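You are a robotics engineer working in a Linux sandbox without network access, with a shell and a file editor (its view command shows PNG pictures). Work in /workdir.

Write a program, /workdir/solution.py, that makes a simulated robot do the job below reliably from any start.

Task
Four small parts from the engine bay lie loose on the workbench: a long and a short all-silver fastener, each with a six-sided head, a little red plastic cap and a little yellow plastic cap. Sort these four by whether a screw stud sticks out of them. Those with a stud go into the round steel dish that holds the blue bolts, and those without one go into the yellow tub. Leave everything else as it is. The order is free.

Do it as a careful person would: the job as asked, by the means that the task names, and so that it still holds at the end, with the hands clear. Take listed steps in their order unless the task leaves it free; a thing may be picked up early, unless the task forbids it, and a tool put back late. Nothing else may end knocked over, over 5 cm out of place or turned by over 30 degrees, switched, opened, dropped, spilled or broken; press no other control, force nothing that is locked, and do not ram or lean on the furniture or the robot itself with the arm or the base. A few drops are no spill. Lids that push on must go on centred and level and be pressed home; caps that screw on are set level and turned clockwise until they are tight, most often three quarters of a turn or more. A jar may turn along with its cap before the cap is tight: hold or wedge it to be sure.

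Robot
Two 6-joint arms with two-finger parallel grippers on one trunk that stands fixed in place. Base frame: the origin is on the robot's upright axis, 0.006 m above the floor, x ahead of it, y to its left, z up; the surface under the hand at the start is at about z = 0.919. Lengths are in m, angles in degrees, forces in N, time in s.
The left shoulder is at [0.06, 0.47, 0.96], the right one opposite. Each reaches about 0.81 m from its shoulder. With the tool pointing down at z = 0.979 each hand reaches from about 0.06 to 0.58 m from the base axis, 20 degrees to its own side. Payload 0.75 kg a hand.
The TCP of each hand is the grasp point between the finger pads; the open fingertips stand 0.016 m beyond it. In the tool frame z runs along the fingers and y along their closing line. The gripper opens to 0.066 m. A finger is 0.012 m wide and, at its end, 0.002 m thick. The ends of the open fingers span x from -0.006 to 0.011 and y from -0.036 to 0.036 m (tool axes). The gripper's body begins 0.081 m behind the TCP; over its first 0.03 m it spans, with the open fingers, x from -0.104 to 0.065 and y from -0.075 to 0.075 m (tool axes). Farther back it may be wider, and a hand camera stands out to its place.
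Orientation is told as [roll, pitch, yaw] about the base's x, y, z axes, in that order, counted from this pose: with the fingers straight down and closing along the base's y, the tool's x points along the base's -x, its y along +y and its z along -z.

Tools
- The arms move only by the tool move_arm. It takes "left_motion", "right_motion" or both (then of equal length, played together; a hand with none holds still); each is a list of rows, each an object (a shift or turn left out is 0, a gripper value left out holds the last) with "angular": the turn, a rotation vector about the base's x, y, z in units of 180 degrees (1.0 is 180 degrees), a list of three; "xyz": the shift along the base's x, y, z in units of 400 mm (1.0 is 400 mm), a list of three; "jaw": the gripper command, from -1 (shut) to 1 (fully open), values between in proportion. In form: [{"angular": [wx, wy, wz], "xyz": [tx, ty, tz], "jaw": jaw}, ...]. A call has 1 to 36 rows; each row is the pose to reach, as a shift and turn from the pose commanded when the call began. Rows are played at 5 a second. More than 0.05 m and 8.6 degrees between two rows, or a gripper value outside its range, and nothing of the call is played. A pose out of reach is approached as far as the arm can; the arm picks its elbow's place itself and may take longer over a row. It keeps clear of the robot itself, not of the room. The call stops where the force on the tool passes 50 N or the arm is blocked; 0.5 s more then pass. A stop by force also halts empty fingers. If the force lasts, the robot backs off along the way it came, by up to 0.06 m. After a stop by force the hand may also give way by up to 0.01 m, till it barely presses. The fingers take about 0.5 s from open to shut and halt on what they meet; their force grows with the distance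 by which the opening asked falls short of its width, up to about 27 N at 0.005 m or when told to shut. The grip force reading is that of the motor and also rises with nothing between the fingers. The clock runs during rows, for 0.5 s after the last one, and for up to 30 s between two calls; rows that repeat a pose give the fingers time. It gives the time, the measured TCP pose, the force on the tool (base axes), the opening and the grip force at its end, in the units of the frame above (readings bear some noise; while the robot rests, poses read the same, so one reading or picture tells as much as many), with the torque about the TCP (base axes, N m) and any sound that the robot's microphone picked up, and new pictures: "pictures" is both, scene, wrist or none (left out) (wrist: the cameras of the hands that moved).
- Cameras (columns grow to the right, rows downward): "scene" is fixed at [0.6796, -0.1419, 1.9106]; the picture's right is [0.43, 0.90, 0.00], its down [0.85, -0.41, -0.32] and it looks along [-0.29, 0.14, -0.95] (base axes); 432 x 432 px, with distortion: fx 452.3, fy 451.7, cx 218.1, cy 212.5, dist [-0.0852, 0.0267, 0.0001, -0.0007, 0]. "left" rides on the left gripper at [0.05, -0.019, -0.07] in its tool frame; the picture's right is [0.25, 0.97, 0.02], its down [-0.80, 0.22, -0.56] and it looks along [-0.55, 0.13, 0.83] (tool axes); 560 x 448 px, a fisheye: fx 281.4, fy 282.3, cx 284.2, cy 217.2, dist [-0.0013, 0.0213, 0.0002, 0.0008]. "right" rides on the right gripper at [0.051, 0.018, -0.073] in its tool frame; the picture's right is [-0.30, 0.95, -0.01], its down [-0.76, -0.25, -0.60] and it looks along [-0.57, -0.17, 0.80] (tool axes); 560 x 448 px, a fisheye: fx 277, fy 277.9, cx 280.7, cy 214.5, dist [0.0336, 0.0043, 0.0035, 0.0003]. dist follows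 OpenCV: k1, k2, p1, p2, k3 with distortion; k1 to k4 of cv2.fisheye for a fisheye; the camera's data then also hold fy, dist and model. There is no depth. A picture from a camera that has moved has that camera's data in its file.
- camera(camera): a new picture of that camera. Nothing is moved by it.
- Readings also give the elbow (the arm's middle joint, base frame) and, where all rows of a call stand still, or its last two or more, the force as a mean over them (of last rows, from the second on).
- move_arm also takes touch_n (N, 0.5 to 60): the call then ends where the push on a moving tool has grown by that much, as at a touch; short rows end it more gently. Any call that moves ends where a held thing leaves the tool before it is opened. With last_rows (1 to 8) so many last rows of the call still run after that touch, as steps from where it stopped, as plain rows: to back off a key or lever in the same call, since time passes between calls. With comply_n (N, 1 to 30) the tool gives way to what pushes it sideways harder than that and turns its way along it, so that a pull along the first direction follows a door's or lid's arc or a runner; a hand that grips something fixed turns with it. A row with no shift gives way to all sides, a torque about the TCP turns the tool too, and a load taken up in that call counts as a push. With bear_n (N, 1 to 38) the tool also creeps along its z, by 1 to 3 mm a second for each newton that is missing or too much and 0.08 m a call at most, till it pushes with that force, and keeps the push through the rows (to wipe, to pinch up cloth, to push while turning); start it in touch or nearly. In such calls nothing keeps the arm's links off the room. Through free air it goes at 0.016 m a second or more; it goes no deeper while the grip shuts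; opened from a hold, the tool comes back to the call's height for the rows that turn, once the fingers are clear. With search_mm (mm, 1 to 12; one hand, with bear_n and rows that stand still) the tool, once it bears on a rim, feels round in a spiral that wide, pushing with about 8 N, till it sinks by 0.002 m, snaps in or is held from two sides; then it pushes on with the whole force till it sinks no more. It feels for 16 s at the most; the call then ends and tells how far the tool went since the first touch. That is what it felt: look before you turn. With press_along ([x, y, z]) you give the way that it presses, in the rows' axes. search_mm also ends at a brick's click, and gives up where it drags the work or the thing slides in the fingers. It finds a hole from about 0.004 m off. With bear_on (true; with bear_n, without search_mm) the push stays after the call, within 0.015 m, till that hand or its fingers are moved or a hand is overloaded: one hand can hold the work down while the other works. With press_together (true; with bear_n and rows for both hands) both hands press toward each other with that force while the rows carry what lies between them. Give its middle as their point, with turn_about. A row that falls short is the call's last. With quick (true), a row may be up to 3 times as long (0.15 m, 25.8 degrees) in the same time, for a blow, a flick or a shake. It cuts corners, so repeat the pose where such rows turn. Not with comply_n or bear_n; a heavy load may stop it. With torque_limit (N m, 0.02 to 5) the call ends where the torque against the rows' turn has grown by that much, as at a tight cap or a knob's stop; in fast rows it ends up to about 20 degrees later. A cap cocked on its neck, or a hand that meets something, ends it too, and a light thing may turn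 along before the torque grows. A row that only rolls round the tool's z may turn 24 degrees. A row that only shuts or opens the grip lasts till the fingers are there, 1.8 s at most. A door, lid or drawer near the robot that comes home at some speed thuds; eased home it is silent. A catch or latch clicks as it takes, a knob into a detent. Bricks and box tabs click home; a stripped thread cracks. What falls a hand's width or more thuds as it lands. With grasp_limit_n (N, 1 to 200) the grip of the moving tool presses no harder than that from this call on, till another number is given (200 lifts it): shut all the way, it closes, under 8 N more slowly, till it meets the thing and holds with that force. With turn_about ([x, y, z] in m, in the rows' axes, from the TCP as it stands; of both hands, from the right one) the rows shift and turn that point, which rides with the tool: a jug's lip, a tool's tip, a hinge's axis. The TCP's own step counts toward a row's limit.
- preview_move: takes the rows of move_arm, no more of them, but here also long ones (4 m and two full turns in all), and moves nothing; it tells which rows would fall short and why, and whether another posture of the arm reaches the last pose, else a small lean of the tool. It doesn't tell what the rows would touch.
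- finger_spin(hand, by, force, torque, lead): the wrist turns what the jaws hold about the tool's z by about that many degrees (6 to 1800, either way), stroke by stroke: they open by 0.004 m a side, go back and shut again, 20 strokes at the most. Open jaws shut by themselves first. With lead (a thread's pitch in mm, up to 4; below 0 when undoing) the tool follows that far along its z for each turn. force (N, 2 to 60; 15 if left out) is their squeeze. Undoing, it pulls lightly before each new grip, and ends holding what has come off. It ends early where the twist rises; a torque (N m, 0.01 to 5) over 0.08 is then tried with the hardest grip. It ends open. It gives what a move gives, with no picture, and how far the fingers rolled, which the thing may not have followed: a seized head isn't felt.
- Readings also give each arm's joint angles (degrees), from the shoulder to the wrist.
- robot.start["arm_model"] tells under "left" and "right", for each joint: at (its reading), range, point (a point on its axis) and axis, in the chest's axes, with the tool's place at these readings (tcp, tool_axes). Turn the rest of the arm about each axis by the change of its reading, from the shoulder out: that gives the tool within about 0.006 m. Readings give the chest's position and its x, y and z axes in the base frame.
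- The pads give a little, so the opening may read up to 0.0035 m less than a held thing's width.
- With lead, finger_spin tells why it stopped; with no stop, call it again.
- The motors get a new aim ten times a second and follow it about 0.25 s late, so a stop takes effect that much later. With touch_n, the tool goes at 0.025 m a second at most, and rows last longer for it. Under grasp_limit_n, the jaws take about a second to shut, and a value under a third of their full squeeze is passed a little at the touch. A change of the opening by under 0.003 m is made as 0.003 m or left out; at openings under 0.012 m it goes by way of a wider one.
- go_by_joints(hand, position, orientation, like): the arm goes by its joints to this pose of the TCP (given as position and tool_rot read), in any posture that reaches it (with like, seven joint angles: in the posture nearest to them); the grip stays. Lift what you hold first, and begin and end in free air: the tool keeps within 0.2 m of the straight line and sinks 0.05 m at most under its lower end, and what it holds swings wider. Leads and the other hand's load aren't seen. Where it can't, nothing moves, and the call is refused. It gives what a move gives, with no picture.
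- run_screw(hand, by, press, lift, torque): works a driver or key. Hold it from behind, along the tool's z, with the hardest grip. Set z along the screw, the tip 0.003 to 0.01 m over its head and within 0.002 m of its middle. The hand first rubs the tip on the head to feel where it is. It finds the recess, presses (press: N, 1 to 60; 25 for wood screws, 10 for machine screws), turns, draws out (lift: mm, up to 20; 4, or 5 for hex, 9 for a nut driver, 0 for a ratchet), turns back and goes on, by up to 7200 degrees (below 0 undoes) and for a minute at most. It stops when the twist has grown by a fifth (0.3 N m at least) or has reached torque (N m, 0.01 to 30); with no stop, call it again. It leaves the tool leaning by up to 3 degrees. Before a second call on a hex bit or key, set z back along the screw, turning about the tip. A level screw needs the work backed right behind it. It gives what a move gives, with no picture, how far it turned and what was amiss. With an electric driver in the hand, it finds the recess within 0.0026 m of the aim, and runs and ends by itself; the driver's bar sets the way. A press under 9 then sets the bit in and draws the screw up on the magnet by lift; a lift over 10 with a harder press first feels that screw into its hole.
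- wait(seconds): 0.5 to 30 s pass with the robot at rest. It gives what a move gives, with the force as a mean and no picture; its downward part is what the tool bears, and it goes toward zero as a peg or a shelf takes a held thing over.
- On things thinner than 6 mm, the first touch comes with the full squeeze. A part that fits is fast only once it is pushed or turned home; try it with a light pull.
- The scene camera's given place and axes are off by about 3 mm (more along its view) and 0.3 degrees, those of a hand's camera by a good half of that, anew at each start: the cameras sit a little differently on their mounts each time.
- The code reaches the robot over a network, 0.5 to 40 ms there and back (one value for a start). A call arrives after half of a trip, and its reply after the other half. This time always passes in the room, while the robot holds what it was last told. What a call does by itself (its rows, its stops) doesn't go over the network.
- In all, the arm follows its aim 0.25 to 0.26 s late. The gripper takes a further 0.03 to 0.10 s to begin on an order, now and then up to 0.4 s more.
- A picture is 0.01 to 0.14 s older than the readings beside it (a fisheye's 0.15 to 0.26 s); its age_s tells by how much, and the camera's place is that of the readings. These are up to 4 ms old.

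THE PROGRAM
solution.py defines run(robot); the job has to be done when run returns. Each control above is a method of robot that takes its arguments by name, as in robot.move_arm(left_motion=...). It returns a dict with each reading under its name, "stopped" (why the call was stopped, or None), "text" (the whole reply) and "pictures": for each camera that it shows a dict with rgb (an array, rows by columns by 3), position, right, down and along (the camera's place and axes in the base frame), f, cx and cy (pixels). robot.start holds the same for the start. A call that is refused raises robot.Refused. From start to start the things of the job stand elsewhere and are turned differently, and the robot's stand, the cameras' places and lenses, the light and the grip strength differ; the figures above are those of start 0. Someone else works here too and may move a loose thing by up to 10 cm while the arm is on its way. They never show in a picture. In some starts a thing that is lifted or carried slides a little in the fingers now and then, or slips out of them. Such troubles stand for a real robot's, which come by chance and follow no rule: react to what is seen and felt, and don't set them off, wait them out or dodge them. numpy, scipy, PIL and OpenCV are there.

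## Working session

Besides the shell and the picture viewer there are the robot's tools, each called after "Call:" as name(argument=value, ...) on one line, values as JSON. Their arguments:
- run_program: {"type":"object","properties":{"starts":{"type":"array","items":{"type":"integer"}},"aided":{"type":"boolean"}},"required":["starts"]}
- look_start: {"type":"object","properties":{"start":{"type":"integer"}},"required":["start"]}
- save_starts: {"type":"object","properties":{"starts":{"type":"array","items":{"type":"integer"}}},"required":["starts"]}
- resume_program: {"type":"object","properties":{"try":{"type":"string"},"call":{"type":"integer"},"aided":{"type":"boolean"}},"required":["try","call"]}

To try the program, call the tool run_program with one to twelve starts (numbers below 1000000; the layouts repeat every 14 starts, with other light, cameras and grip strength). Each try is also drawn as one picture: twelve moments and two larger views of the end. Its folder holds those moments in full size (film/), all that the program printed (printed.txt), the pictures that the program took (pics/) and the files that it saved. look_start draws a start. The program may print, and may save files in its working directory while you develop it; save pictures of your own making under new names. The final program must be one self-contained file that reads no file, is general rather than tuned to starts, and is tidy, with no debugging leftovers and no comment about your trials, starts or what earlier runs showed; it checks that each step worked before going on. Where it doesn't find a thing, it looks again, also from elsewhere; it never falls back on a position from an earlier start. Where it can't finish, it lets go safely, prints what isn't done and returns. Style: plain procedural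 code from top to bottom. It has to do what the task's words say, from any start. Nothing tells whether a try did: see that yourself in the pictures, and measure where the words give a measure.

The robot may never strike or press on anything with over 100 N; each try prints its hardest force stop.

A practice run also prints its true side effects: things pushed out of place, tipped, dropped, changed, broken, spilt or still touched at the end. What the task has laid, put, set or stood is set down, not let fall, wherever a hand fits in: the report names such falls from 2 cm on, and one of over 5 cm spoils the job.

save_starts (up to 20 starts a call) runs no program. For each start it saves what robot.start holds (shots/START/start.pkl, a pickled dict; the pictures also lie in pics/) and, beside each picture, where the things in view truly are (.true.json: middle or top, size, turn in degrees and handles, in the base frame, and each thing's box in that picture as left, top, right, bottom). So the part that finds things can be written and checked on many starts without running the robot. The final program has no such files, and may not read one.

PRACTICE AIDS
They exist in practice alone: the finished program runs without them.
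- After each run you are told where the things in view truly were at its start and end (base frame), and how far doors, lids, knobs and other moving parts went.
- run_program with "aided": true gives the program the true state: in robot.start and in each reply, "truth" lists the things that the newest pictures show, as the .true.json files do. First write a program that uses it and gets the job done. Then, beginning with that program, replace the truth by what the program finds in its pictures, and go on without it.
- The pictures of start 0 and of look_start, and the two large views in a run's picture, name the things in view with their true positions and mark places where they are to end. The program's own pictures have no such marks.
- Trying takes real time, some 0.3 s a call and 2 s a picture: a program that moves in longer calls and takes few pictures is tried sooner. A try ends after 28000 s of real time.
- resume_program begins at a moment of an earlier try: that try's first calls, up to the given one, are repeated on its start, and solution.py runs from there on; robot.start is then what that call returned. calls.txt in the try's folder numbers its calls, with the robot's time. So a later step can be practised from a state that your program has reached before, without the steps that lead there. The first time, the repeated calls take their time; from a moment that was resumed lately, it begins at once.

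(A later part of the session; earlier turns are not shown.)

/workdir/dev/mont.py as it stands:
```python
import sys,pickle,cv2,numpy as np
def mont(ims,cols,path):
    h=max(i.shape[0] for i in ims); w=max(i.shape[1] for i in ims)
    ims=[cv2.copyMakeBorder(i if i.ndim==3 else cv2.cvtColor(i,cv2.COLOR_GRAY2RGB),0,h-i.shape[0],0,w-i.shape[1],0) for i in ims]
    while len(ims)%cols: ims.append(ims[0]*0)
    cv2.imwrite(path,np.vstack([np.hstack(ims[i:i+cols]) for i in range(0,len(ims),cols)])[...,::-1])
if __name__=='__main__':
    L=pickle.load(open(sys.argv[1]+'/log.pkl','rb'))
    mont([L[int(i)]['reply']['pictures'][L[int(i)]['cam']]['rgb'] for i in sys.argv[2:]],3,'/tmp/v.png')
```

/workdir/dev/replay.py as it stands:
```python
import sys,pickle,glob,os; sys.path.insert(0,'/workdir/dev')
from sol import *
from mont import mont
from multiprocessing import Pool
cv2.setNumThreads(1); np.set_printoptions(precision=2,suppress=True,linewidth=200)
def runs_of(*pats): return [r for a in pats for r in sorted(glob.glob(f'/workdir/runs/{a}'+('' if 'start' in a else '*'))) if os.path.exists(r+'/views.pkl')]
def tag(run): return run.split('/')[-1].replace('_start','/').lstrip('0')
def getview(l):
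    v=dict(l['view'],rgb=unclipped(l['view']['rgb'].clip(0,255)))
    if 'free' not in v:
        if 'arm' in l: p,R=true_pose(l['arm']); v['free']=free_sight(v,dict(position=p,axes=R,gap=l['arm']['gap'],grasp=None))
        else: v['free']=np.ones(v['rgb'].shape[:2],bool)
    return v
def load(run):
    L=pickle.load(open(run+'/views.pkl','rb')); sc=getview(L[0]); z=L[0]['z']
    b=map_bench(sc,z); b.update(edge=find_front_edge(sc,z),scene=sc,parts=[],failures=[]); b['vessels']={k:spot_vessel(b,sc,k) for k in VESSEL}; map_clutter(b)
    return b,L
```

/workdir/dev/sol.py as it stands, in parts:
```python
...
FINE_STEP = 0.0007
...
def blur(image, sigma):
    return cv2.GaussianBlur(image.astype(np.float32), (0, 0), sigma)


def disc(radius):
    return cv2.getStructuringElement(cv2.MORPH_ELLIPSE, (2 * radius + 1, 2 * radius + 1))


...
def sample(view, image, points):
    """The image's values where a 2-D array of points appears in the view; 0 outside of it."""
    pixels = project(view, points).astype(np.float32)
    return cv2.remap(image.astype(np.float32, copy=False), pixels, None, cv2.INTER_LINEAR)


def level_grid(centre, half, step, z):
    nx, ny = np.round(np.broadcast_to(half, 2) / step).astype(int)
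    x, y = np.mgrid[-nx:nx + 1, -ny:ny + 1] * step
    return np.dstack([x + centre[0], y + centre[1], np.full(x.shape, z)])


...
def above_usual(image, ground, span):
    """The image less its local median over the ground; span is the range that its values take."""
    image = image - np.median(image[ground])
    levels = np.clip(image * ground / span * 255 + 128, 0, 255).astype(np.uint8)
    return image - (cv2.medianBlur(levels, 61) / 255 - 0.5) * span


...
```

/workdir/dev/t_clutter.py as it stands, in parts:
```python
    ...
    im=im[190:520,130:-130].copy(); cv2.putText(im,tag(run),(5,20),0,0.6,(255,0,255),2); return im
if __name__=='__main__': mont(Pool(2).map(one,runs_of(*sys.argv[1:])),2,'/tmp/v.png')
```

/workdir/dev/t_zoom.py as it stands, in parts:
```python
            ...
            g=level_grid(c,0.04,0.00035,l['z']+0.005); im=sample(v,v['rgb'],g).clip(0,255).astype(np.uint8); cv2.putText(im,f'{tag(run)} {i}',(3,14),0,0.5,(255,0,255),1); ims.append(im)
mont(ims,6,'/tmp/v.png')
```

Call:
run_program(starts=[8,22,36,50,64,33,47,34,35,29], aided=true)

```text
start 8: the program ran to its end; ended at 87 s after 40 calls; force stops 0; side effects: none; picture: runs/012_start8/film.png
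truly, at the start (base frame, m): long flange bolt middle [0.465, -0.117, 0.937], turned 15.0 degrees; steel bolt dish middle [0.552, 0.048, 0.947], turned -141.0 degrees; flange bolt middle [0.704, -0.199, 0.935], turned 21.0 degrees; red blanking cap middle [0.474, -0.272, 0.938], turned -23.0 degrees; yellow bolt tub middle [0.609, -0.437, 0.957], turned -69.0 degrees; yellow blanking cap middle [0.553, -0.259, 0.937], turned 110.0 degrees; new air filter middle [0.685, 0.46, 0.962], turned -85.0 degrees
truly, at the end (base frame, m): long flange bolt middle [0.465, -0.117, 0.937], turned 15.0 degrees; steel bolt dish middle [0.552, 0.048, 0.947], turned -141.0 degrees; flange bolt middle [0.704, -0.199, 0.935], turned 21.0 degrees; red blanking cap middle [0.474, -0.272, 0.938], turned -23.0 degrees; yellow bolt tub middle [0.609, -0.437, 0.957], turned -69.0 degrees; yellow blanking cap middle [0.553, -0.259, 0.937], turned 110.0 degrees; new air filter middle [0.685, 0.46, 0.962], turned -85.0 degrees; new blue fifteen amp fuse middle [0.673, 0.272, 0.946], turned -122.0 degrees; fifteen amp spare fuse holder middle [0.673, 0.272, 0.936], turned -122.0 degrees; new green thirty amp fuse middle [0.816, 0.303, 0.946], turned -52.0 degrees; thirty amp spare fuse holder middle [0.816, 0.303, 0.936], turned -52.0 degrees; left air box clip middle [0.919, 0.61, 1.026], turned to 0.0 degrees (shut 0.0, open 70.0); fuse tester key middle [0.752, 0.176, 0.962], slid to -0.0 (shut 0.0, open 0.002); right air box clip middle [0.954, 0.329, 1.026], turned to 0.0 degrees (shut 0.0, open 70.0); fuse tester middle [0.786, 0.178, 0.95], turned -87.0 degrees; left workbench drawer middle [0.617, 0.244, 0.795], slid to 0.0 (shut 0.0, open 0.61)
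truly, parts that move: relay tester key slides from 0 (shut) to 2 (open) mm: -0 at the start, -0 to -0 on the way, -0 at the end; fuse tester key slides from 0 (shut) to 2 (open) mm: -0 at the start, -0 to -0 on the way, -0 at the end; middle workbench drawer slides from 0 (shut) to 610 (open) mm: 0 at the start, 0 to 0 on the way, 0 at the end; charger dial turns from -60 (shut) to 60 (open) degrees: -60 at the start, -60 to -60 on the way, -60 at the end; test pen key slides from 0 (shut) to 2 (open) mm: -0 at the start, -0 to -0 on the way, -0 at the end; right air box clip turns from 0 (shut) to 70 (open) degrees: 0 at the start, 0 to 0 on the way, 0 at the end; left air box clip turns from 0 (shut) to 70 (open) degrees: 0 at the start, 0 to 0 on the way, 0 at the end; left workbench drawer slides from 0 (shut) to 610 (open) mm: 0 at the start, 0 to 0 on the way, 0 at the end
calls 40 looks 12 clock 86.6 picks  relays 0 stops 0

start 22: the program ran to its end; ended at 64 s after 29 calls; force stops 0; side effects: none; picture: runs/012_start22/film.png
truly, at the start (base frame, m): long flange bolt middle [0.464, -0.117, 0.937], turned 15.0 degrees; steel bolt dish middle [0.552, 0.048, 0.947], turned -141.0 degrees; flange bolt middle [0.704, -0.199, 0.935], turned 21.0 degrees; red blanking cap middle [0.474, -0.272, 0.938], turned -23.0 degrees; yellow bolt tub middle [0.609, -0.437, 0.957], turned -69.0 degrees; yellow blanking cap middle [0.553, -0.259, 0.937], turned 110.0 degrees; new air filter middle [0.685, 0.46, 0.962], turned -85.0 degrees
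truly, at the end (base frame, m): long flange bolt middle [0.464, -0.117, 0.937], turned 15.0 degrees; steel bolt dish middle [0.552, 0.048, 0.947], turned -141.0 degrees; flange bolt middle [0.704, -0.199, 0.935], turned 21.0 degrees; red blanking cap middle [0.474, -0.272, 0.938], turned -23.0 degrees; yellow bolt tub middle [0.609, -0.437, 0.957], turned -69.0 degrees; yellow blanking cap middle [0.553, -0.259, 0.937], turned 110.0 degrees; blue wing bolt middle [0.575, 0.021, 0.941], turned -141.0 degrees; blue wing bolt middle [0.564, 0.042, 0.941], turned -141.0 degrees; blue wing bolt middle [0.546, 0.058, 0.941], turned -141.0 degrees; blue wing bolt middle [0.535, 0.079, 0.941], turned -141.0 degrees; brake fluid test pen middle [0.775, -0.097, 0.94], turned -104.0 degrees; relay tester key middle [0.75, 0.051, 0.962], slid to -0.0 (shut 0.0, open 0.002); relay tester middle [0.784, 0.056, 0.95], turned -83.0 degrees; brass hose union middle [0.834, -0.171, 0.942], turned -85.0 degrees; fuse tester key middle [0.752, 0.176, 0.962], slid to -0.0 (shut 0.0, open 0.002); black charger clamp middle [0.829, -0.344, 0.939], turned -102.0 degrees
truly, parts that move: relay tester key slides from 0 (shut) to 2 (open) mm: -0 at the start, -0 to -0 on the way, -0 at the end; fuse tester key slides from 0 (shut) to 2 (open) mm: -0 at the start, -0 to -0 on the way, -0 at the end; middle workbench drawer slides from 0 (shut) to 610 (open) mm: 0 at the start, 0 to 0 on the way, 0 at the end; charger dial turns from -60 (shut) to 60 (open) degrees: -60 at the start, -60 to -60 on the way, -60 at the end; test pen key slides from 0 (shut) to 2 (open) mm: -0 at the start, -0 to -0 on the way, -0 at the end
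calls 29 looks 9 clock 64.2 picks  relays 0 stops 0

start 36: the program ran to its end; ended at 98 s after 47 calls; force stops 0; side effects: none; picture: runs/012_start36/film.png
truly, at the start (base frame, m): long flange bolt middle [0.465, -0.117, 0.937], turned 15.0 degrees; steel bolt dish middle [0.552, 0.048, 0.947], turned -141.0 degrees; flange bolt middle [0.704, -0.199, 0.935], turned 21.0 degrees; red blanking cap middle [0.474, -0.272, 0.938], turned -23.0 degrees; yellow bolt tub middle [0.609, -0.437, 0.957], turned -69.0 degrees; yellow blanking cap middle [0.553, -0.259, 0.937], turned 110.0 degrees; new air filter middle [0.685, 0.46, 0.962], turned -85.0 degrees
truly, at the end (base frame, m): long flange bolt middle [0.465, -0.117, 0.937], turned 15.0 degrees; steel bolt dish middle [0.552, 0.048, 0.947], turned -141.0 degrees; flange bolt middle [0.704, -0.199, 0.935], turned 21.0 degrees; red blanking cap middle [0.474, -0.272, 0.938], turned -23.0 degrees; yellow bolt tub middle [0.609, -0.437, 0.957], turned -69.0 degrees; yellow blanking cap middle [0.553, -0.259, 0.937], turned 110.0 degrees; blue wing bolt middle [0.546, 0.058, 0.941], turned -141.0 degrees; blue wing bolt middle [0.535, 0.079, 0.941], turned -141.0 degrees; blue wing bolt middle [0.564, 0.042, 0.941], turned -141.0 degrees; blue wing bolt middle [0.575, 0.021, 0.941], turned -141.0 degrees; relay tester key middle [0.75, 0.051, 0.962], slid to -0.0 (shut 0.0, open 0.002); brake fluid test pen middle [0.775, -0.097, 0.94], turned -104.0 degrees
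truly, parts that move: relay tester key slides from 0 (shut) to 2 (open) mm: -0 at the start, -0 to -0 on the way, -0 at the end; fuse tester key slides from 0 (shut) to 2 (open) mm: -0 at the start, -0 to -0 on the way, -0 at the end; middle workbench drawer slides from 0 (shut) to 610 (open) mm: 0 at the start, 0 to 0 on the way, 0 at the end; charger dial turns from -60 (shut) to 60 (open) degrees: -60 at the start, -60 to -60 on the way, -60 at the end; test pen key slides from 0 (shut) to 2 (open) mm: -0 at the start, -0 to -0 on the way, -0 at the end
calls 47 looks 15 clock 98.3 picks  relays 0 stops 0

start 50: the program ran to its end; ended at 89 s after 40 calls; force stops 0; side effects: none; picture: runs/012_start50/film.png
truly, at the start (base frame, m): long flange bolt middle [0.465, -0.117, 0.937], turned 15.0 degrees; steel bolt dish middle [0.552, 0.048, 0.947], turned -141.0 degrees; flange bolt middle [0.704, -0.199, 0.935], turned 21.0 degrees; red blanking cap middle [0.474, -0.272, 0.938], turned -23.0 degrees; yellow bolt tub middle [0.609, -0.437, 0.957], turned -69.0 degrees; yellow blanking cap middle [0.553, -0.259, 0.937], turned 110.0 degrees; new air filter middle [0.685, 0.46, 0.962], turned -85.0 degrees
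truly, at the end (base frame, m): long flange bolt middle [0.465, -0.117, 0.937], turned 15.0 degrees; steel bolt dish middle [0.552, 0.048, 0.947], turned -141.0 degrees; flange bolt middle [0.704, -0.199, 0.935], turned 21.0 degrees; red blanking cap middle [0.474, -0.272, 0.938], turned -23.0 degrees; yellow bolt tub middle [0.609, -0.437, 0.957], turned -69.0 degrees; yellow blanking cap middle [0.553, -0.259, 0.937], turned 110.0 degrees; new air filter middle [0.685, 0.46, 0.962], turned -85.0 degrees; left air box clip middle [0.919, 0.61, 1.026], turned to 0.0 degrees (shut 0.0, open 70.0); new blue fifteen amp fuse middle [0.673, 0.272, 0.946], turned -122.0 degrees; fifteen amp spare fuse holder middle [0.673, 0.272, 0.936], turned -122.0 degrees; new green thirty amp fuse middle [0.816, 0.303, 0.946], turned -52.0 degrees; thirty amp spare fuse holder middle [0.816, 0.303, 0.936], turned -52.0 degrees; air box lid middle [1.001, 0.477, 1.062], turned -83.0 degrees; air filter box middle [0.999, 0.491, 0.983], turned -83.0 degrees; right air box clip middle [0.954, 0.329, 1.026], turned to 0.0 degrees (shut 0.0, open 70.0); left workbench drawer middle [0.617, 0.244, 0.795], slid to 0.0 (shut 0.0, open 0.61)
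truly, parts that move: relay tester key slides from 0 (shut) to 2 (open) mm: -0 at the start, -0 to -0 on the way, -0 at the end; fuse tester key slides from 0 (shut) to 2 (open) mm: -0 at the start, -0 to -0 on the way, -0 at the end; left workbench drawer slides from 0 (shut) to 610 (open) mm: 0 at the start, 0 to 0 on the way, 0 at the end; middle workbench drawer slides from 0 (shut) to 610 (open) mm: 0 at the start, 0 to 0 on the way, 0 at the end; charger dial turns from -60 (shut) to 60 (open) degrees: -60 at the start, -60 to -60 on the way, -60 at the end; test pen key slides from 0 (shut) to 2 (open) mm: -0 at the start, -0 to -0 on the way, -0 at the end; right air box clip turns from 0 (shut) to 70 (open) degrees: 0 at the start, 0 to 0 on the way, 0 at the end; left air box clip turns from 0 (shut) to 70 (open) degrees: 0 at the start, 0 to 0 on the way, 0 at the end
calls 40 looks 12 clock 88.6 picks  relays 0 stops 0

start 64: the program ran to its end; ended at 67 s after 29 calls; force stops 0; side effects: none; picture: runs/012_start64/film.png
truly, at the start (base frame, m): long flange bolt middle [0.465, -0.117, 0.937], turned 15.0 degrees; steel bolt dish middle [0.552, 0.048, 0.947], turned -141.0 degrees; flange bolt middle [0.704, -0.199, 0.935], turned 21.0 degrees; red blanking cap middle [0.474, -0.272, 0.938], turned -23.0 degrees; yellow bolt tub middle [0.609, -0.437, 0.957], turned -69.0 degrees; yellow blanking cap middle [0.553, -0.259, 0.937], turned 110.0 degrees; new air filter middle [0.685, 0.46, 0.962], turned -85.0 degrees
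truly, at the end (base frame, m): long flange bolt middle [0.465, -0.117, 0.937], turned 15.0 degrees; steel bolt dish middle [0.552, 0.048, 0.947], turned -141.0 degrees; flange bolt middle [0.704, -0.199, 0.935], turned 21.0 degrees; red blanking cap middle [0.474, -0.272, 0.938], turned -23.0 degrees; yellow bolt tub middle [0.609, -0.437, 0.957], turned -69.0 degrees; yellow blanking cap middle [0.553, -0.259, 0.937], turned 110.0 degrees; blue wing bolt middle [0.575, 0.021, 0.941], turned -141.0 degrees; blue wing bolt middle [0.564, 0.042, 0.941], turned -141.0 degrees; blue wing bolt middle [0.546, 0.058, 0.941], turned -141.0 degrees; blue wing bolt middle [0.535, 0.079, 0.941], turned -141.0 degrees; brake fluid test pen middle [0.775, -0.097, 0.94], turned -104.0 degrees; relay tester key middle [0.75, 0.051, 0.962], slid to -0.0 (shut 0.0, open 0.002); relay tester middle [0.784, 0.056, 0.95], turned -83.0 degrees; brass hose union middle [0.834, -0.171, 0.942], turned -85.0 degrees; fuse tester key middle [0.752, 0.176, 0.962], slid to -0.0 (shut 0.0, open 0.002); black charger clamp middle [0.831, -0.345, 0.939], turned -105.0 degrees
truly, parts that move: relay tester key slides from 0 (shut) to 2 (open) mm: -0 at the start, -0 to -0 on the way, -0 at the end; fuse tester key slides from 0 (shut) to 2 (open) mm: -0 at the start, -0 to -0 on the way, -0 at the end; left workbench drawer slides from 0 (shut) to 610 (open) mm: 0 at the start, 0 to 0 on the way, 0 at the end; middle workbench drawer slides from 0 (shut) to 610 (open) mm: 0 at the start, 0 to 0 on the way, 0 at the end; charger dial turns from -60 (shut) to 60 (open) degrees: -60 at the start, -60 to -60 on the way, -60 at the end; test pen key slides from 0 (shut) to 2 (open) mm: -0 at the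 start, -0 to -0 on the way, -0 at the end
calls 29 looks 9 clock 66.8 picks  relays 0 stops 0

start 33: the program ran to its end; ended at 117 s after 53 calls; force stops 0; side effects: none; picture: runs/012_start33/film.png
truly, at the start (base frame, m): long flange bolt middle [0.509, -0.042, 0.922], turned 59.0 degrees; steel bolt dish middle [0.527, 0.133, 0.933], turned 119.0 degrees; flange bolt middle [0.644, -0.184, 0.92], turned 8.0 degrees; red blanking cap middle [0.338, -0.191, 0.923], turned 165.0 degrees; yellow bolt tub middle [0.542, -0.248, 0.943], turned 170.0 degrees; yellow blanking cap middle [0.375, -0.093, 0.922], turned 41.0 degrees; blue wing bolt middle [0.495, 0.114, 0.926], turned 119.0 degrees; blue wing bolt middle [0.519, 0.122, 0.926], turned 119.0 degrees; blue wing bolt middle [0.539, 0.138, 0.926], turned 119.0 degrees; blue wing bolt middle [0.562, 0.146, 0.926], turned 119.0 degrees; brake fluid test pen middle [0.635, -0.07, 0.925], turned -55.0 degrees
truly, at the end (base frame, m): long flange bolt middle [0.509, -0.042, 0.922], turned 59.0 degrees; steel bolt dish middle [0.527, 0.133, 0.933], turned 119.0 degrees; flange bolt middle [0.644, -0.184, 0.92], turned 8.0 degrees; red blanking cap middle [0.338, -0.191, 0.923], turned 165.0 degrees; yellow bolt tub middle [0.464, -0.22, 0.943], turned 170.0 degrees; yellow blanking cap middle [0.375, -0.093, 0.922], turned 41.0 degrees; brake fluid test pen middle [0.635, -0.07, 0.925], turned -55.0 degrees; test pen key middle [0.597, -0.016, 0.936], slid to -0.0 (shut 0.0, open 0.002); brass hose union middle [0.746, -0.114, 0.927], turned -90.0 degrees; black charger clamp middle [0.752, -0.297, 0.924], turned -72.0 degrees; black charger lead middle [0.819, -0.21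, 0.919]; blue wing bolt middle [0.495, 0.114, 0.926], turned 119.0 degrees; blue wing bolt middle [0.519, 0.122, 0.926], turned 119.0 degrees; relay tester key middle [0.685, 0.11, 0.947], slid to -0.0 (shut 0.0, open 0.002); blue wing bolt middle [0.539, 0.138, 0.926], turned 119.0 degrees; blue wing bolt middle [0.562, 0.146, 0.926], turned 119.0 degrees
truly, parts that move: fuse tester key slides from 0 (shut) to 2 (open) mm: -0 at the start, -0 to -0 on the way, -0 at the end; relay tester key slides from 0 (shut) to 2 (open) mm: -0 at the start, -0 to -0 on the way, -0 at the end; test pen key slides from 0 (shut) to 2 (open) mm: -0 at the start, -0 to -0 on the way, -0 at the end; middle workbench drawer slides from 0 (shut) to 602 (open) mm: 0 at the start, 0 to 0 on the way, 0 at the end; bath start key slides from 0 (shut) to 2 (open) mm: -0 at the start, -0 to -0 on the way, -0 at the end
calls 53 looks 17 clock 117.2 picks  relays 0 stops 0

start 47: the program ran to its end; ended at 65 s after 29 calls; force stops 0; side effects: none; picture: runs/012_start47/film.png
truly, at the start (base frame, m): long flange bolt middle [0.509, -0.042, 0.922], turned 59.0 degrees; steel bolt dish middle [0.527, 0.133, 0.933], turned 119.0 degrees; flange bolt middle [0.644, -0.184, 0.92], turned 8.0 degrees; red blanking cap middle [0.338, -0.191, 0.923], turned 165.0 degrees; yellow bolt tub middle [0.542, -0.248, 0.943], turned 170.0 degrees; yellow blanking cap middle [0.375, -0.093, 0.922], turned 41.0 degrees; new blue fifteen amp fuse middle [0.647, 0.345, 0.931], turned -76.0 degrees; fifteen amp spare fuse holder middle [0.647, 0.345, 0.921], turned -76.0 degrees; new air filter middle [0.686, 0.535, 0.946], turned 92.0 degrees
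truly, at the end (base frame, m): long flange bolt middle [0.509, -0.042, 0.922], turned 59.0 degrees; steel bolt dish middle [0.527, 0.133, 0.933], turned 119.0 degrees; flange bolt middle [0.644, -0.184, 0.92], turned 8.0 degrees; red blanking cap middle [0.338, -0.191, 0.923], turned 165.0 degrees; yellow bolt tub middle [0.542, -0.248, 0.943], turned 170.0 degrees; yellow blanking cap middle [0.375, -0.093, 0.922], turned 41.0 degrees; test pen key middle [0.597, -0.016, 0.936], slid to -0.0 (shut 0.0, open 0.002); brake fluid test pen middle [0.635, -0.07, 0.925], turned -55.0 degrees; blue wing bolt middle [0.495, 0.114, 0.926], turned 119.0 degrees; blue wing bolt middle [0.519, 0.122, 0.926], turned 119.0 degrees; blue wing bolt middle [0.539, 0.138, 0.926], turned 119.0 degrees; blue wing bolt middle [0.562, 0.146, 0.926], turned 119.0 degrees; relay tester key middle [0.685, 0.11, 0.947], slid to -0.0 (shut 0.0, open 0.002); brass hose union middle [0.746, -0.114, 0.927], turned -90.0 degrees; relay tester middle [0.719, 0.111, 0.935], turned -88.0 degrees; fuse tester key middle [0.656, 0.226, 0.947], slid to -0.0 (shut 0.0, open 0.002)
truly, parts that move: fuse tester key slides from 0 (shut) to 2 (open) mm: -0 at the start, -0 to -0 on the way, -0 at the end; relay tester key slides from 0 (shut) to 2 (open) mm: -0 at the start, -0 to -0 on the way, -0 at the end; test pen key slides from 0 (shut) to 2 (open) mm: -0 at the start, -0 to -0 on the way, -0 at the end; middle workbench drawer slides from 0 (shut) to 602 (open) mm: 0 at the start, 0 to 0 on the way, 0 at the end; bath start key slides from 0 (shut) to 2 (open) mm: -0 at the start, -0 to -0 on the way, -0 at the end
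calls 29 looks 9 clock 64.8 picks  relays 0 stops 0

start 34: the program ran to its end; ended at 55 s after 28 calls; force stops 0; side effects: none; picture: runs/012_start34/film.png
truly, at the start (base frame, m): long flange bolt middle [0.522, -0.315, 0.93], turned -26.0 degrees; steel bolt dish middle [0.459, -0.1, 0.941], turned 151.0 degrees; flange bolt middle [0.667, -0.336, 0.928], turned -67.0 degrees; red blanking cap middle [0.394, -0.261, 0.931], turned 95.0 degrees; yellow bolt tub middle [0.473, -0.494, 0.951], turned 55.0 degrees; yellow blanking cap middle [0.613, -0.317, 0.93], turned -3.0 degrees; blue wing bolt middle [0.443, -0.133, 0.934], turned 151.0 degrees; blue wing bolt middle [0.458, -0.114, 0.934], turned 151.0 degrees; blue wing bolt middle [0.466, -0.09, 0.934], turned 151.0 degrees; new air filter middle [0.672, 0.461, 0.955], turned -85.0 degrees; blue wing bolt middle [0.482, -0.071, 0.934], turned 151.0 degrees
truly, at the end (base frame, m): long flange bolt middle [0.522, -0.315, 0.93], turned -26.0 degrees; steel bolt dish middle [0.459, -0.1, 0.941], turned 151.0 degrees; flange bolt middle [0.667, -0.336, 0.928], turned -67.0 degrees; red blanking cap middle [0.394, -0.261, 0.931], turned 95.0 degrees; yellow bolt tub middle [0.473, -0.494, 0.951], turned 55.0 degrees; yellow blanking cap middle [0.613, -0.317, 0.93], turned -3.0 degrees; blue wing bolt middle [0.443, -0.133, 0.934], turned 151.0 degrees; blue wing bolt middle [0.458, -0.114, 0.934], turned 151.0 degrees; blue wing bolt middle [0.466, -0.09, 0.934], turned 151.0 degrees; blue wing bolt middle [0.482, -0.071, 0.934], turned 151.0 degrees; black charger clamp middle [0.766, -0.354, 0.931], turned -95.0 degrees; brake fluid test pen middle [0.679, -0.102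, 0.933], turned -77.0 degrees; brass hose union middle [0.773, -0.173, 0.935], turned -88.0 degrees; red charger clamp middle [0.696, -0.555, 0.931], turned -68.0 degrees; red charger lead middle [0.802, -0.515, 0.927]; black charger lead middle [0.868, -0.261, 0.927]
truly, parts that move: middle workbench drawer slides from 0 (shut) to 610 (open) mm: 0 at the start, 0 to 0 on the way, 0 at the end; relay tester key slides from 0 (shut) to 2 (open) mm: -0 at the start, -0 to -0 on the way, -0 at the end; fuse tester key slides from 0 (shut) to 2 (open) mm: -0 at the start, -0 to -0 on the way, -0 at the end; test pen key slides from 0 (shut) to 2 (open) mm: -0 at the start, -0 to -0 on the way, -0 at the end
calls 28 looks 9 clock 54.8 picks  relays 0 stops 0

start 35: the program ran to its end; ended at 108 s after 50 calls; force stops 0; side effects: none; picture: runs/012_start35/film.png
truly, at the start (base frame, m): long flange bolt middle [0.461, -0.079, 0.821], turned -27.0 degrees; steel bolt dish middle [0.37, 0.09, 0.83], turned 172.0 degrees; flange bolt middle [0.347, -0.055, 0.819], turned 4.0 degrees; red blanking cap middle [0.278, -0.082, 0.822], turned 64.0 degrees; yellow bolt tub middle [0.421, -0.145, 0.841], turned 23.0 degrees; yellow blanking cap middle [0.523, -0.014, 0.821], turned 100.0 degrees; blue wing bolt middle [0.379, 0.121, 0.825], turned 172.0 degrees; blue wing bolt middle [0.373, 0.1, 0.825], turned 172.0 degrees; blue wing bolt middle [0.374, 0.079, 0.825], turned 172.0 degrees; blue wing bolt middle [0.367, 0.058, 0.825], turned 172.0 degrees; relay tester key middle [0.529, 0.191, 0.844], slid to -0.0 (shut 0.0, open 0.001); brake fluid test pen middle [0.534, 0.058, 0.824], turned -134.0 degrees; black charger clamp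 middle [0.584, -0.164, 0.823], turned -92.0 degrees; relay tester middle [0.559, 0.191, 0.833], turned -90.0 degrees; test pen key middle [0.575, 0.1, 0.834], slid to -0.0 (shut 0.0, open 0.001); red charger clamp middle [0.568, -0.339, 0.823], turned -63.0 degrees
truly, at the end (base frame, m): long flange bolt middle [0.461, -0.079, 0.821], turned -27.0 degrees; steel bolt dish middle [0.37, 0.09, 0.83], turned 172.0 degrees; flange bolt middle [0.347, -0.055, 0.819], turned 4.0 degrees; red blanking cap middle [0.278, -0.082, 0.822], turned 64.0 degrees; yellow bolt tub middle [0.421, -0.145, 0.841], turned 23.0 degrees; yellow blanking cap middle [0.523, -0.014, 0.821], turned 100.0 degrees; fuse tester middle [0.63, 0.295, 0.833], turned -92.0 degrees; fuse tester key middle [0.6, 0.297, 0.844], slid to -0.0 (shut 0.0, open 0.001); blue rag middle [0.777, 0.286, 0.817], its own corners [[0.733, 0.347, 0.816], [0.725, 0.232, 0.815], [0.822, 0.227, 0.815], [0.827, 0.341, 0.818]], 97% lying open; relay tester middle [0.559, 0.191, 0.833], turned -90.0 degrees; thirty amp spare fuse holder middle [0.699, 0.385, 0.821], turned -63.0 degrees; relay tester key middle [0.529, 0.191, 0.844], slid to -0.0 (shut 0.0, open 0.001); breather valve middle [0.66, 0.098, 0.826], turned -86.0 degrees; right air box clip middle [0.82, 0.371, 0.9], turned to -0.0 degrees (shut 0.0, open 70.0); test pen key middle [0.575, 0.1, 0.834], slid to -0.0 (shut 0.0, open 0.001); brake fluid test pen middle [0.534, 0.058, 0.824], turned -134.0 degrees
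truly, parts that move: relay tester key slides from 0 (shut) to 1 (open) mm: -0 at the start, -0 to -0 on the way, -0 at the end; test pen key slides from 0 (shut) to 1 (open) mm: -0 at the start, -0 to -0 on the way, -0 at the end; bench vice jaw slides from 0 (shut) to 76 (open) mm: 0 at the start, 0 to 0 on the way, 0 at the end; fuse tester key slides from 0 (shut) to 1 (open) mm: -0 at the start, -0 to -0 on the way, -0 at the end; bath start key slides from 0 (shut) to 1 (open) mm: -0 at the start, -0 to -0 on the way, -0 at the end; bath lid turns from 0 (shut) to 100 (open) degrees: -0 at the start, -0 to -0 on the way, -0 at the end; right air box clip turns from 0 (shut) to 70 (open) degrees: -0 at the start, -0 to -0 on the way, -0 at the end
calls 50 looks 15 clock 107.7 picks  relays 0 stops 0

start 29: the program ran to its end; ended at 107 s after 48 calls; force stops 0; side effects: none; picture: runs/012_start29/film.png
truly, at the start (base frame, m): long flange bolt middle [0.447, -0.103, 0.818], turned 17.0 degrees; steel bolt dish middle [0.351, 0.053, 0.827], turned 66.0 degrees; flange bolt middle [0.493, -0.042, 0.816], turned 173.0 degrees; red blanking cap middle [0.365, -0.147, 0.819], turned -142.0 degrees; yellow bolt tub middle [0.491, -0.189, 0.838], turned 59.0 degrees; yellow blanking cap middle [0.366, -0.103, 0.818], turned 41.0 degrees; blue wing bolt middle [0.324, 0.063, 0.822], turned 66.0 degrees; blue wing bolt middle [0.341, 0.052, 0.822], turned 66.0 degrees; blue wing bolt middle [0.36, 0.048, 0.822], turned 66.0 degrees; blue wing bolt middle [0.376, 0.037, 0.822], turned 66.0 degrees; black charger clamp middle [0.59, -0.21, 0.82], turned -93.0 degrees; red charger clamp middle [0.597, -0.413, 0.82], turned -63.0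 degrees; brake fluid test pen middle [0.59, -0.032, 0.821], turned -89.0 degrees; relay tester key middle [0.593, 0.129, 0.84], slid to -0.0 (shut 0.0, open 0.001); brass hose union middle [0.648, -0.058, 0.823], turned -94.0 degrees; red charger lead middle [0.673, -0.379, 0.817]
truly, at the end (base frame, m): long flange bolt middle [0.447, -0.103, 0.818], turned 17.0 degrees; steel bolt dish middle [0.351, 0.053, 0.827], turned 66.0 degrees; flange bolt middle [0.493, -0.042, 0.816], turned 173.0 degrees; red blanking cap middle [0.365, -0.147, 0.819], turned -142.0 degrees; yellow bolt tub middle [0.491, -0.189, 0.838], turned 59.0 degrees; yellow blanking cap middle [0.366, -0.103, 0.818], turned 41.0 degrees; blue wing bolt middle [0.324, 0.063, 0.822], turned 66.0 degrees; blue wing bolt middle [0.341, 0.052, 0.822], turned 66.0 degrees; blue wing bolt middle [0.36, 0.048, 0.822], turned 66.0 degrees; blue wing bolt middle [0.376, 0.037, 0.822], turned 66.0 degrees; test pen key middle [0.59, 0.026, 0.83], slid to -0.0 (shut 0.0, open 0.001); brake fluid test pen middle [0.59, -0.032, 0.821], turned -89.0 degrees; relay tester key middle [0.593, 0.129, 0.84], slid to -0.0 (shut 0.0, open 0.001); relay tester middle [0.623, 0.13, 0.83], turned -87.0 degrees; brass hose union middle [0.648, -0.058, 0.823], turned -94.0 degrees; bench vice jaw middle [0.249, -0.819, 0.878], slid to 0.0 (shut 0.0, open 0.075)
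truly, parts that move: relay tester key slides from 0 (shut) to 1 (open) mm: -0 at the start, -0 to -0 on the way, -0 at the end; fuse tester key slides from 0 (shut) to 1 (open) mm: -0 at the start, -0 to -0 on the way, -0 at the end; bench vice jaw slides from 0 (shut) to 75 (open) mm: 0 at the start, 0 to 0 on the way, 0 at the end; bench vice screw bar turns from 0 (shut) to 200 (open) degrees: 0 at the start, 0 to 0 on the way, 0 at the end; test pen key slides from 0 (shut) to 1 (open) mm: -0 at the start, -0 to -0 on the way, -0 at the end
calls 48 looks 15 clock 106.5 picks  relays 0 stops 0
```

```bash
cd /workdir/dev && cat > t_par.py <<'E'
from replay import *
def triples():
    out=[]
    for run in runs_of('012'):
        L=pickle.load(open(run+'/views.pkl','rb'))
        for k in range(4):
            t=[l for l in L if l.get('k')==k]
            if len(t)==3: out.append(dict(tag=tag(run)+f'/{k}',k=k,run=run,z=t[0]['z'],spot=t[0]['spot'],views=[getview(t[i]) for i in(1,0,2)],truth=t[0]['truth'][('flange bolt','long flange bolt')[k%2]],vessels=t[1]['vessels']))
    return out
def raised(views,grid):
    ims=[]
    for v in views:
        light=np.log(sample(v,v['rgb'][...,2],grid)+15)
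        ims.append(blur(above_usual(light,sample(v,v['free'],grid)>0.5,3.0),0.8))
    d=[]
    for im in ims[1:]:
        try: w=cv2.findTransformECC(ims[0],im,np.eye(2,3,dtype=np.float32),cv2.MOTION_TRANSLATION,(3,30,1e-3),None,1)[1]
        except cv2.error: w=np.eye(2,3)
        print(w[:,2].round(1),end=' ')
        d.append(np.maximum(ims[0]-cv2.dilate(im,disc(1)),cv2.erode(im,disc(1))-ims[0]).clip(0))
    return d
if __name__=='__main__':
    ims=[]
    for t in triples():
        if t['tag'] not in sys.argv[1:]: continue
        g=level_grid(t['spot'],0.05,FINE_STEP,t['z']); print(t['tag'],end=' ')
        d=raised(t['views'],g); print()
        r=[sample(v,v['rgb'],g).clip(0,255).astype(np.uint8) for v in t['views']]+[cv2.cvtColor((x*1200).clip(0,255).astype(np.uint8),8) for x in d+[np.minimum(*d)]]
        r=[cv2.resize(x[20:-20,20:-20],None,fx=1.1,fy=1.1) for x in r]; cv2.putText(r[0],t['tag'],(2,12),0,0.4,(255,0,255)); ims+=r
    mont(ims,12,'/tmp/v.png')
E
OMP_NUM_THREADS=1 python t_par.py 12/{8,22,36,50,64,33,47,34,29}/0 12/{33,35,29,36}/{2,3} 12/36/1
```

```text
12/22/0 [ 0.6 -0.5] [-2.4  0.3] 
12/29/0 [ 0.1 -0.4] [-0.6 -0. ] 
12/29/2 [-1.2  0.7] [-1.9 -0.9] 
12/29/3 [4.6 0.9] [-0.9 -2. ] 
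12/33/0 [-0.  -0.2] [-1.   0.2] 
12/33/2 [ 2.8 -0.7] [-3.6  0.2] 
12/33/3 [ 0.3 -0.4] [-0.2 -0.1] 
12/34/0 [ 4.6 -2.8] [-5.8 -4.1] 
12/35/2 [ 9.1 -3.7] [-6.  -2.5] 
12/35/3 [ 3.9 -2.4] [-6.9 -2.3] 
12/36/0 [ 0.2 -0.5] [-2.7  1.9] 
12/36/1 [ 1.3 -1.2] [-2.1  7.2] 
12/36/2 [ 7.4 -1.7] [-13.6   1.1] 
12/36/3 [0. 0.] [ 7.5 -2.6] 
12/47/0 [-0.  -0.8] [-0.5  0. ] 
12/50/0 [ 0.6 -0.6] [-2.5  0.2] 
12/64/0 [ 0.4 -0.5] [-0.5 -0.2] 
12/8/0 [ 0.4 -0.3] [-0.6 -0.2] 
```

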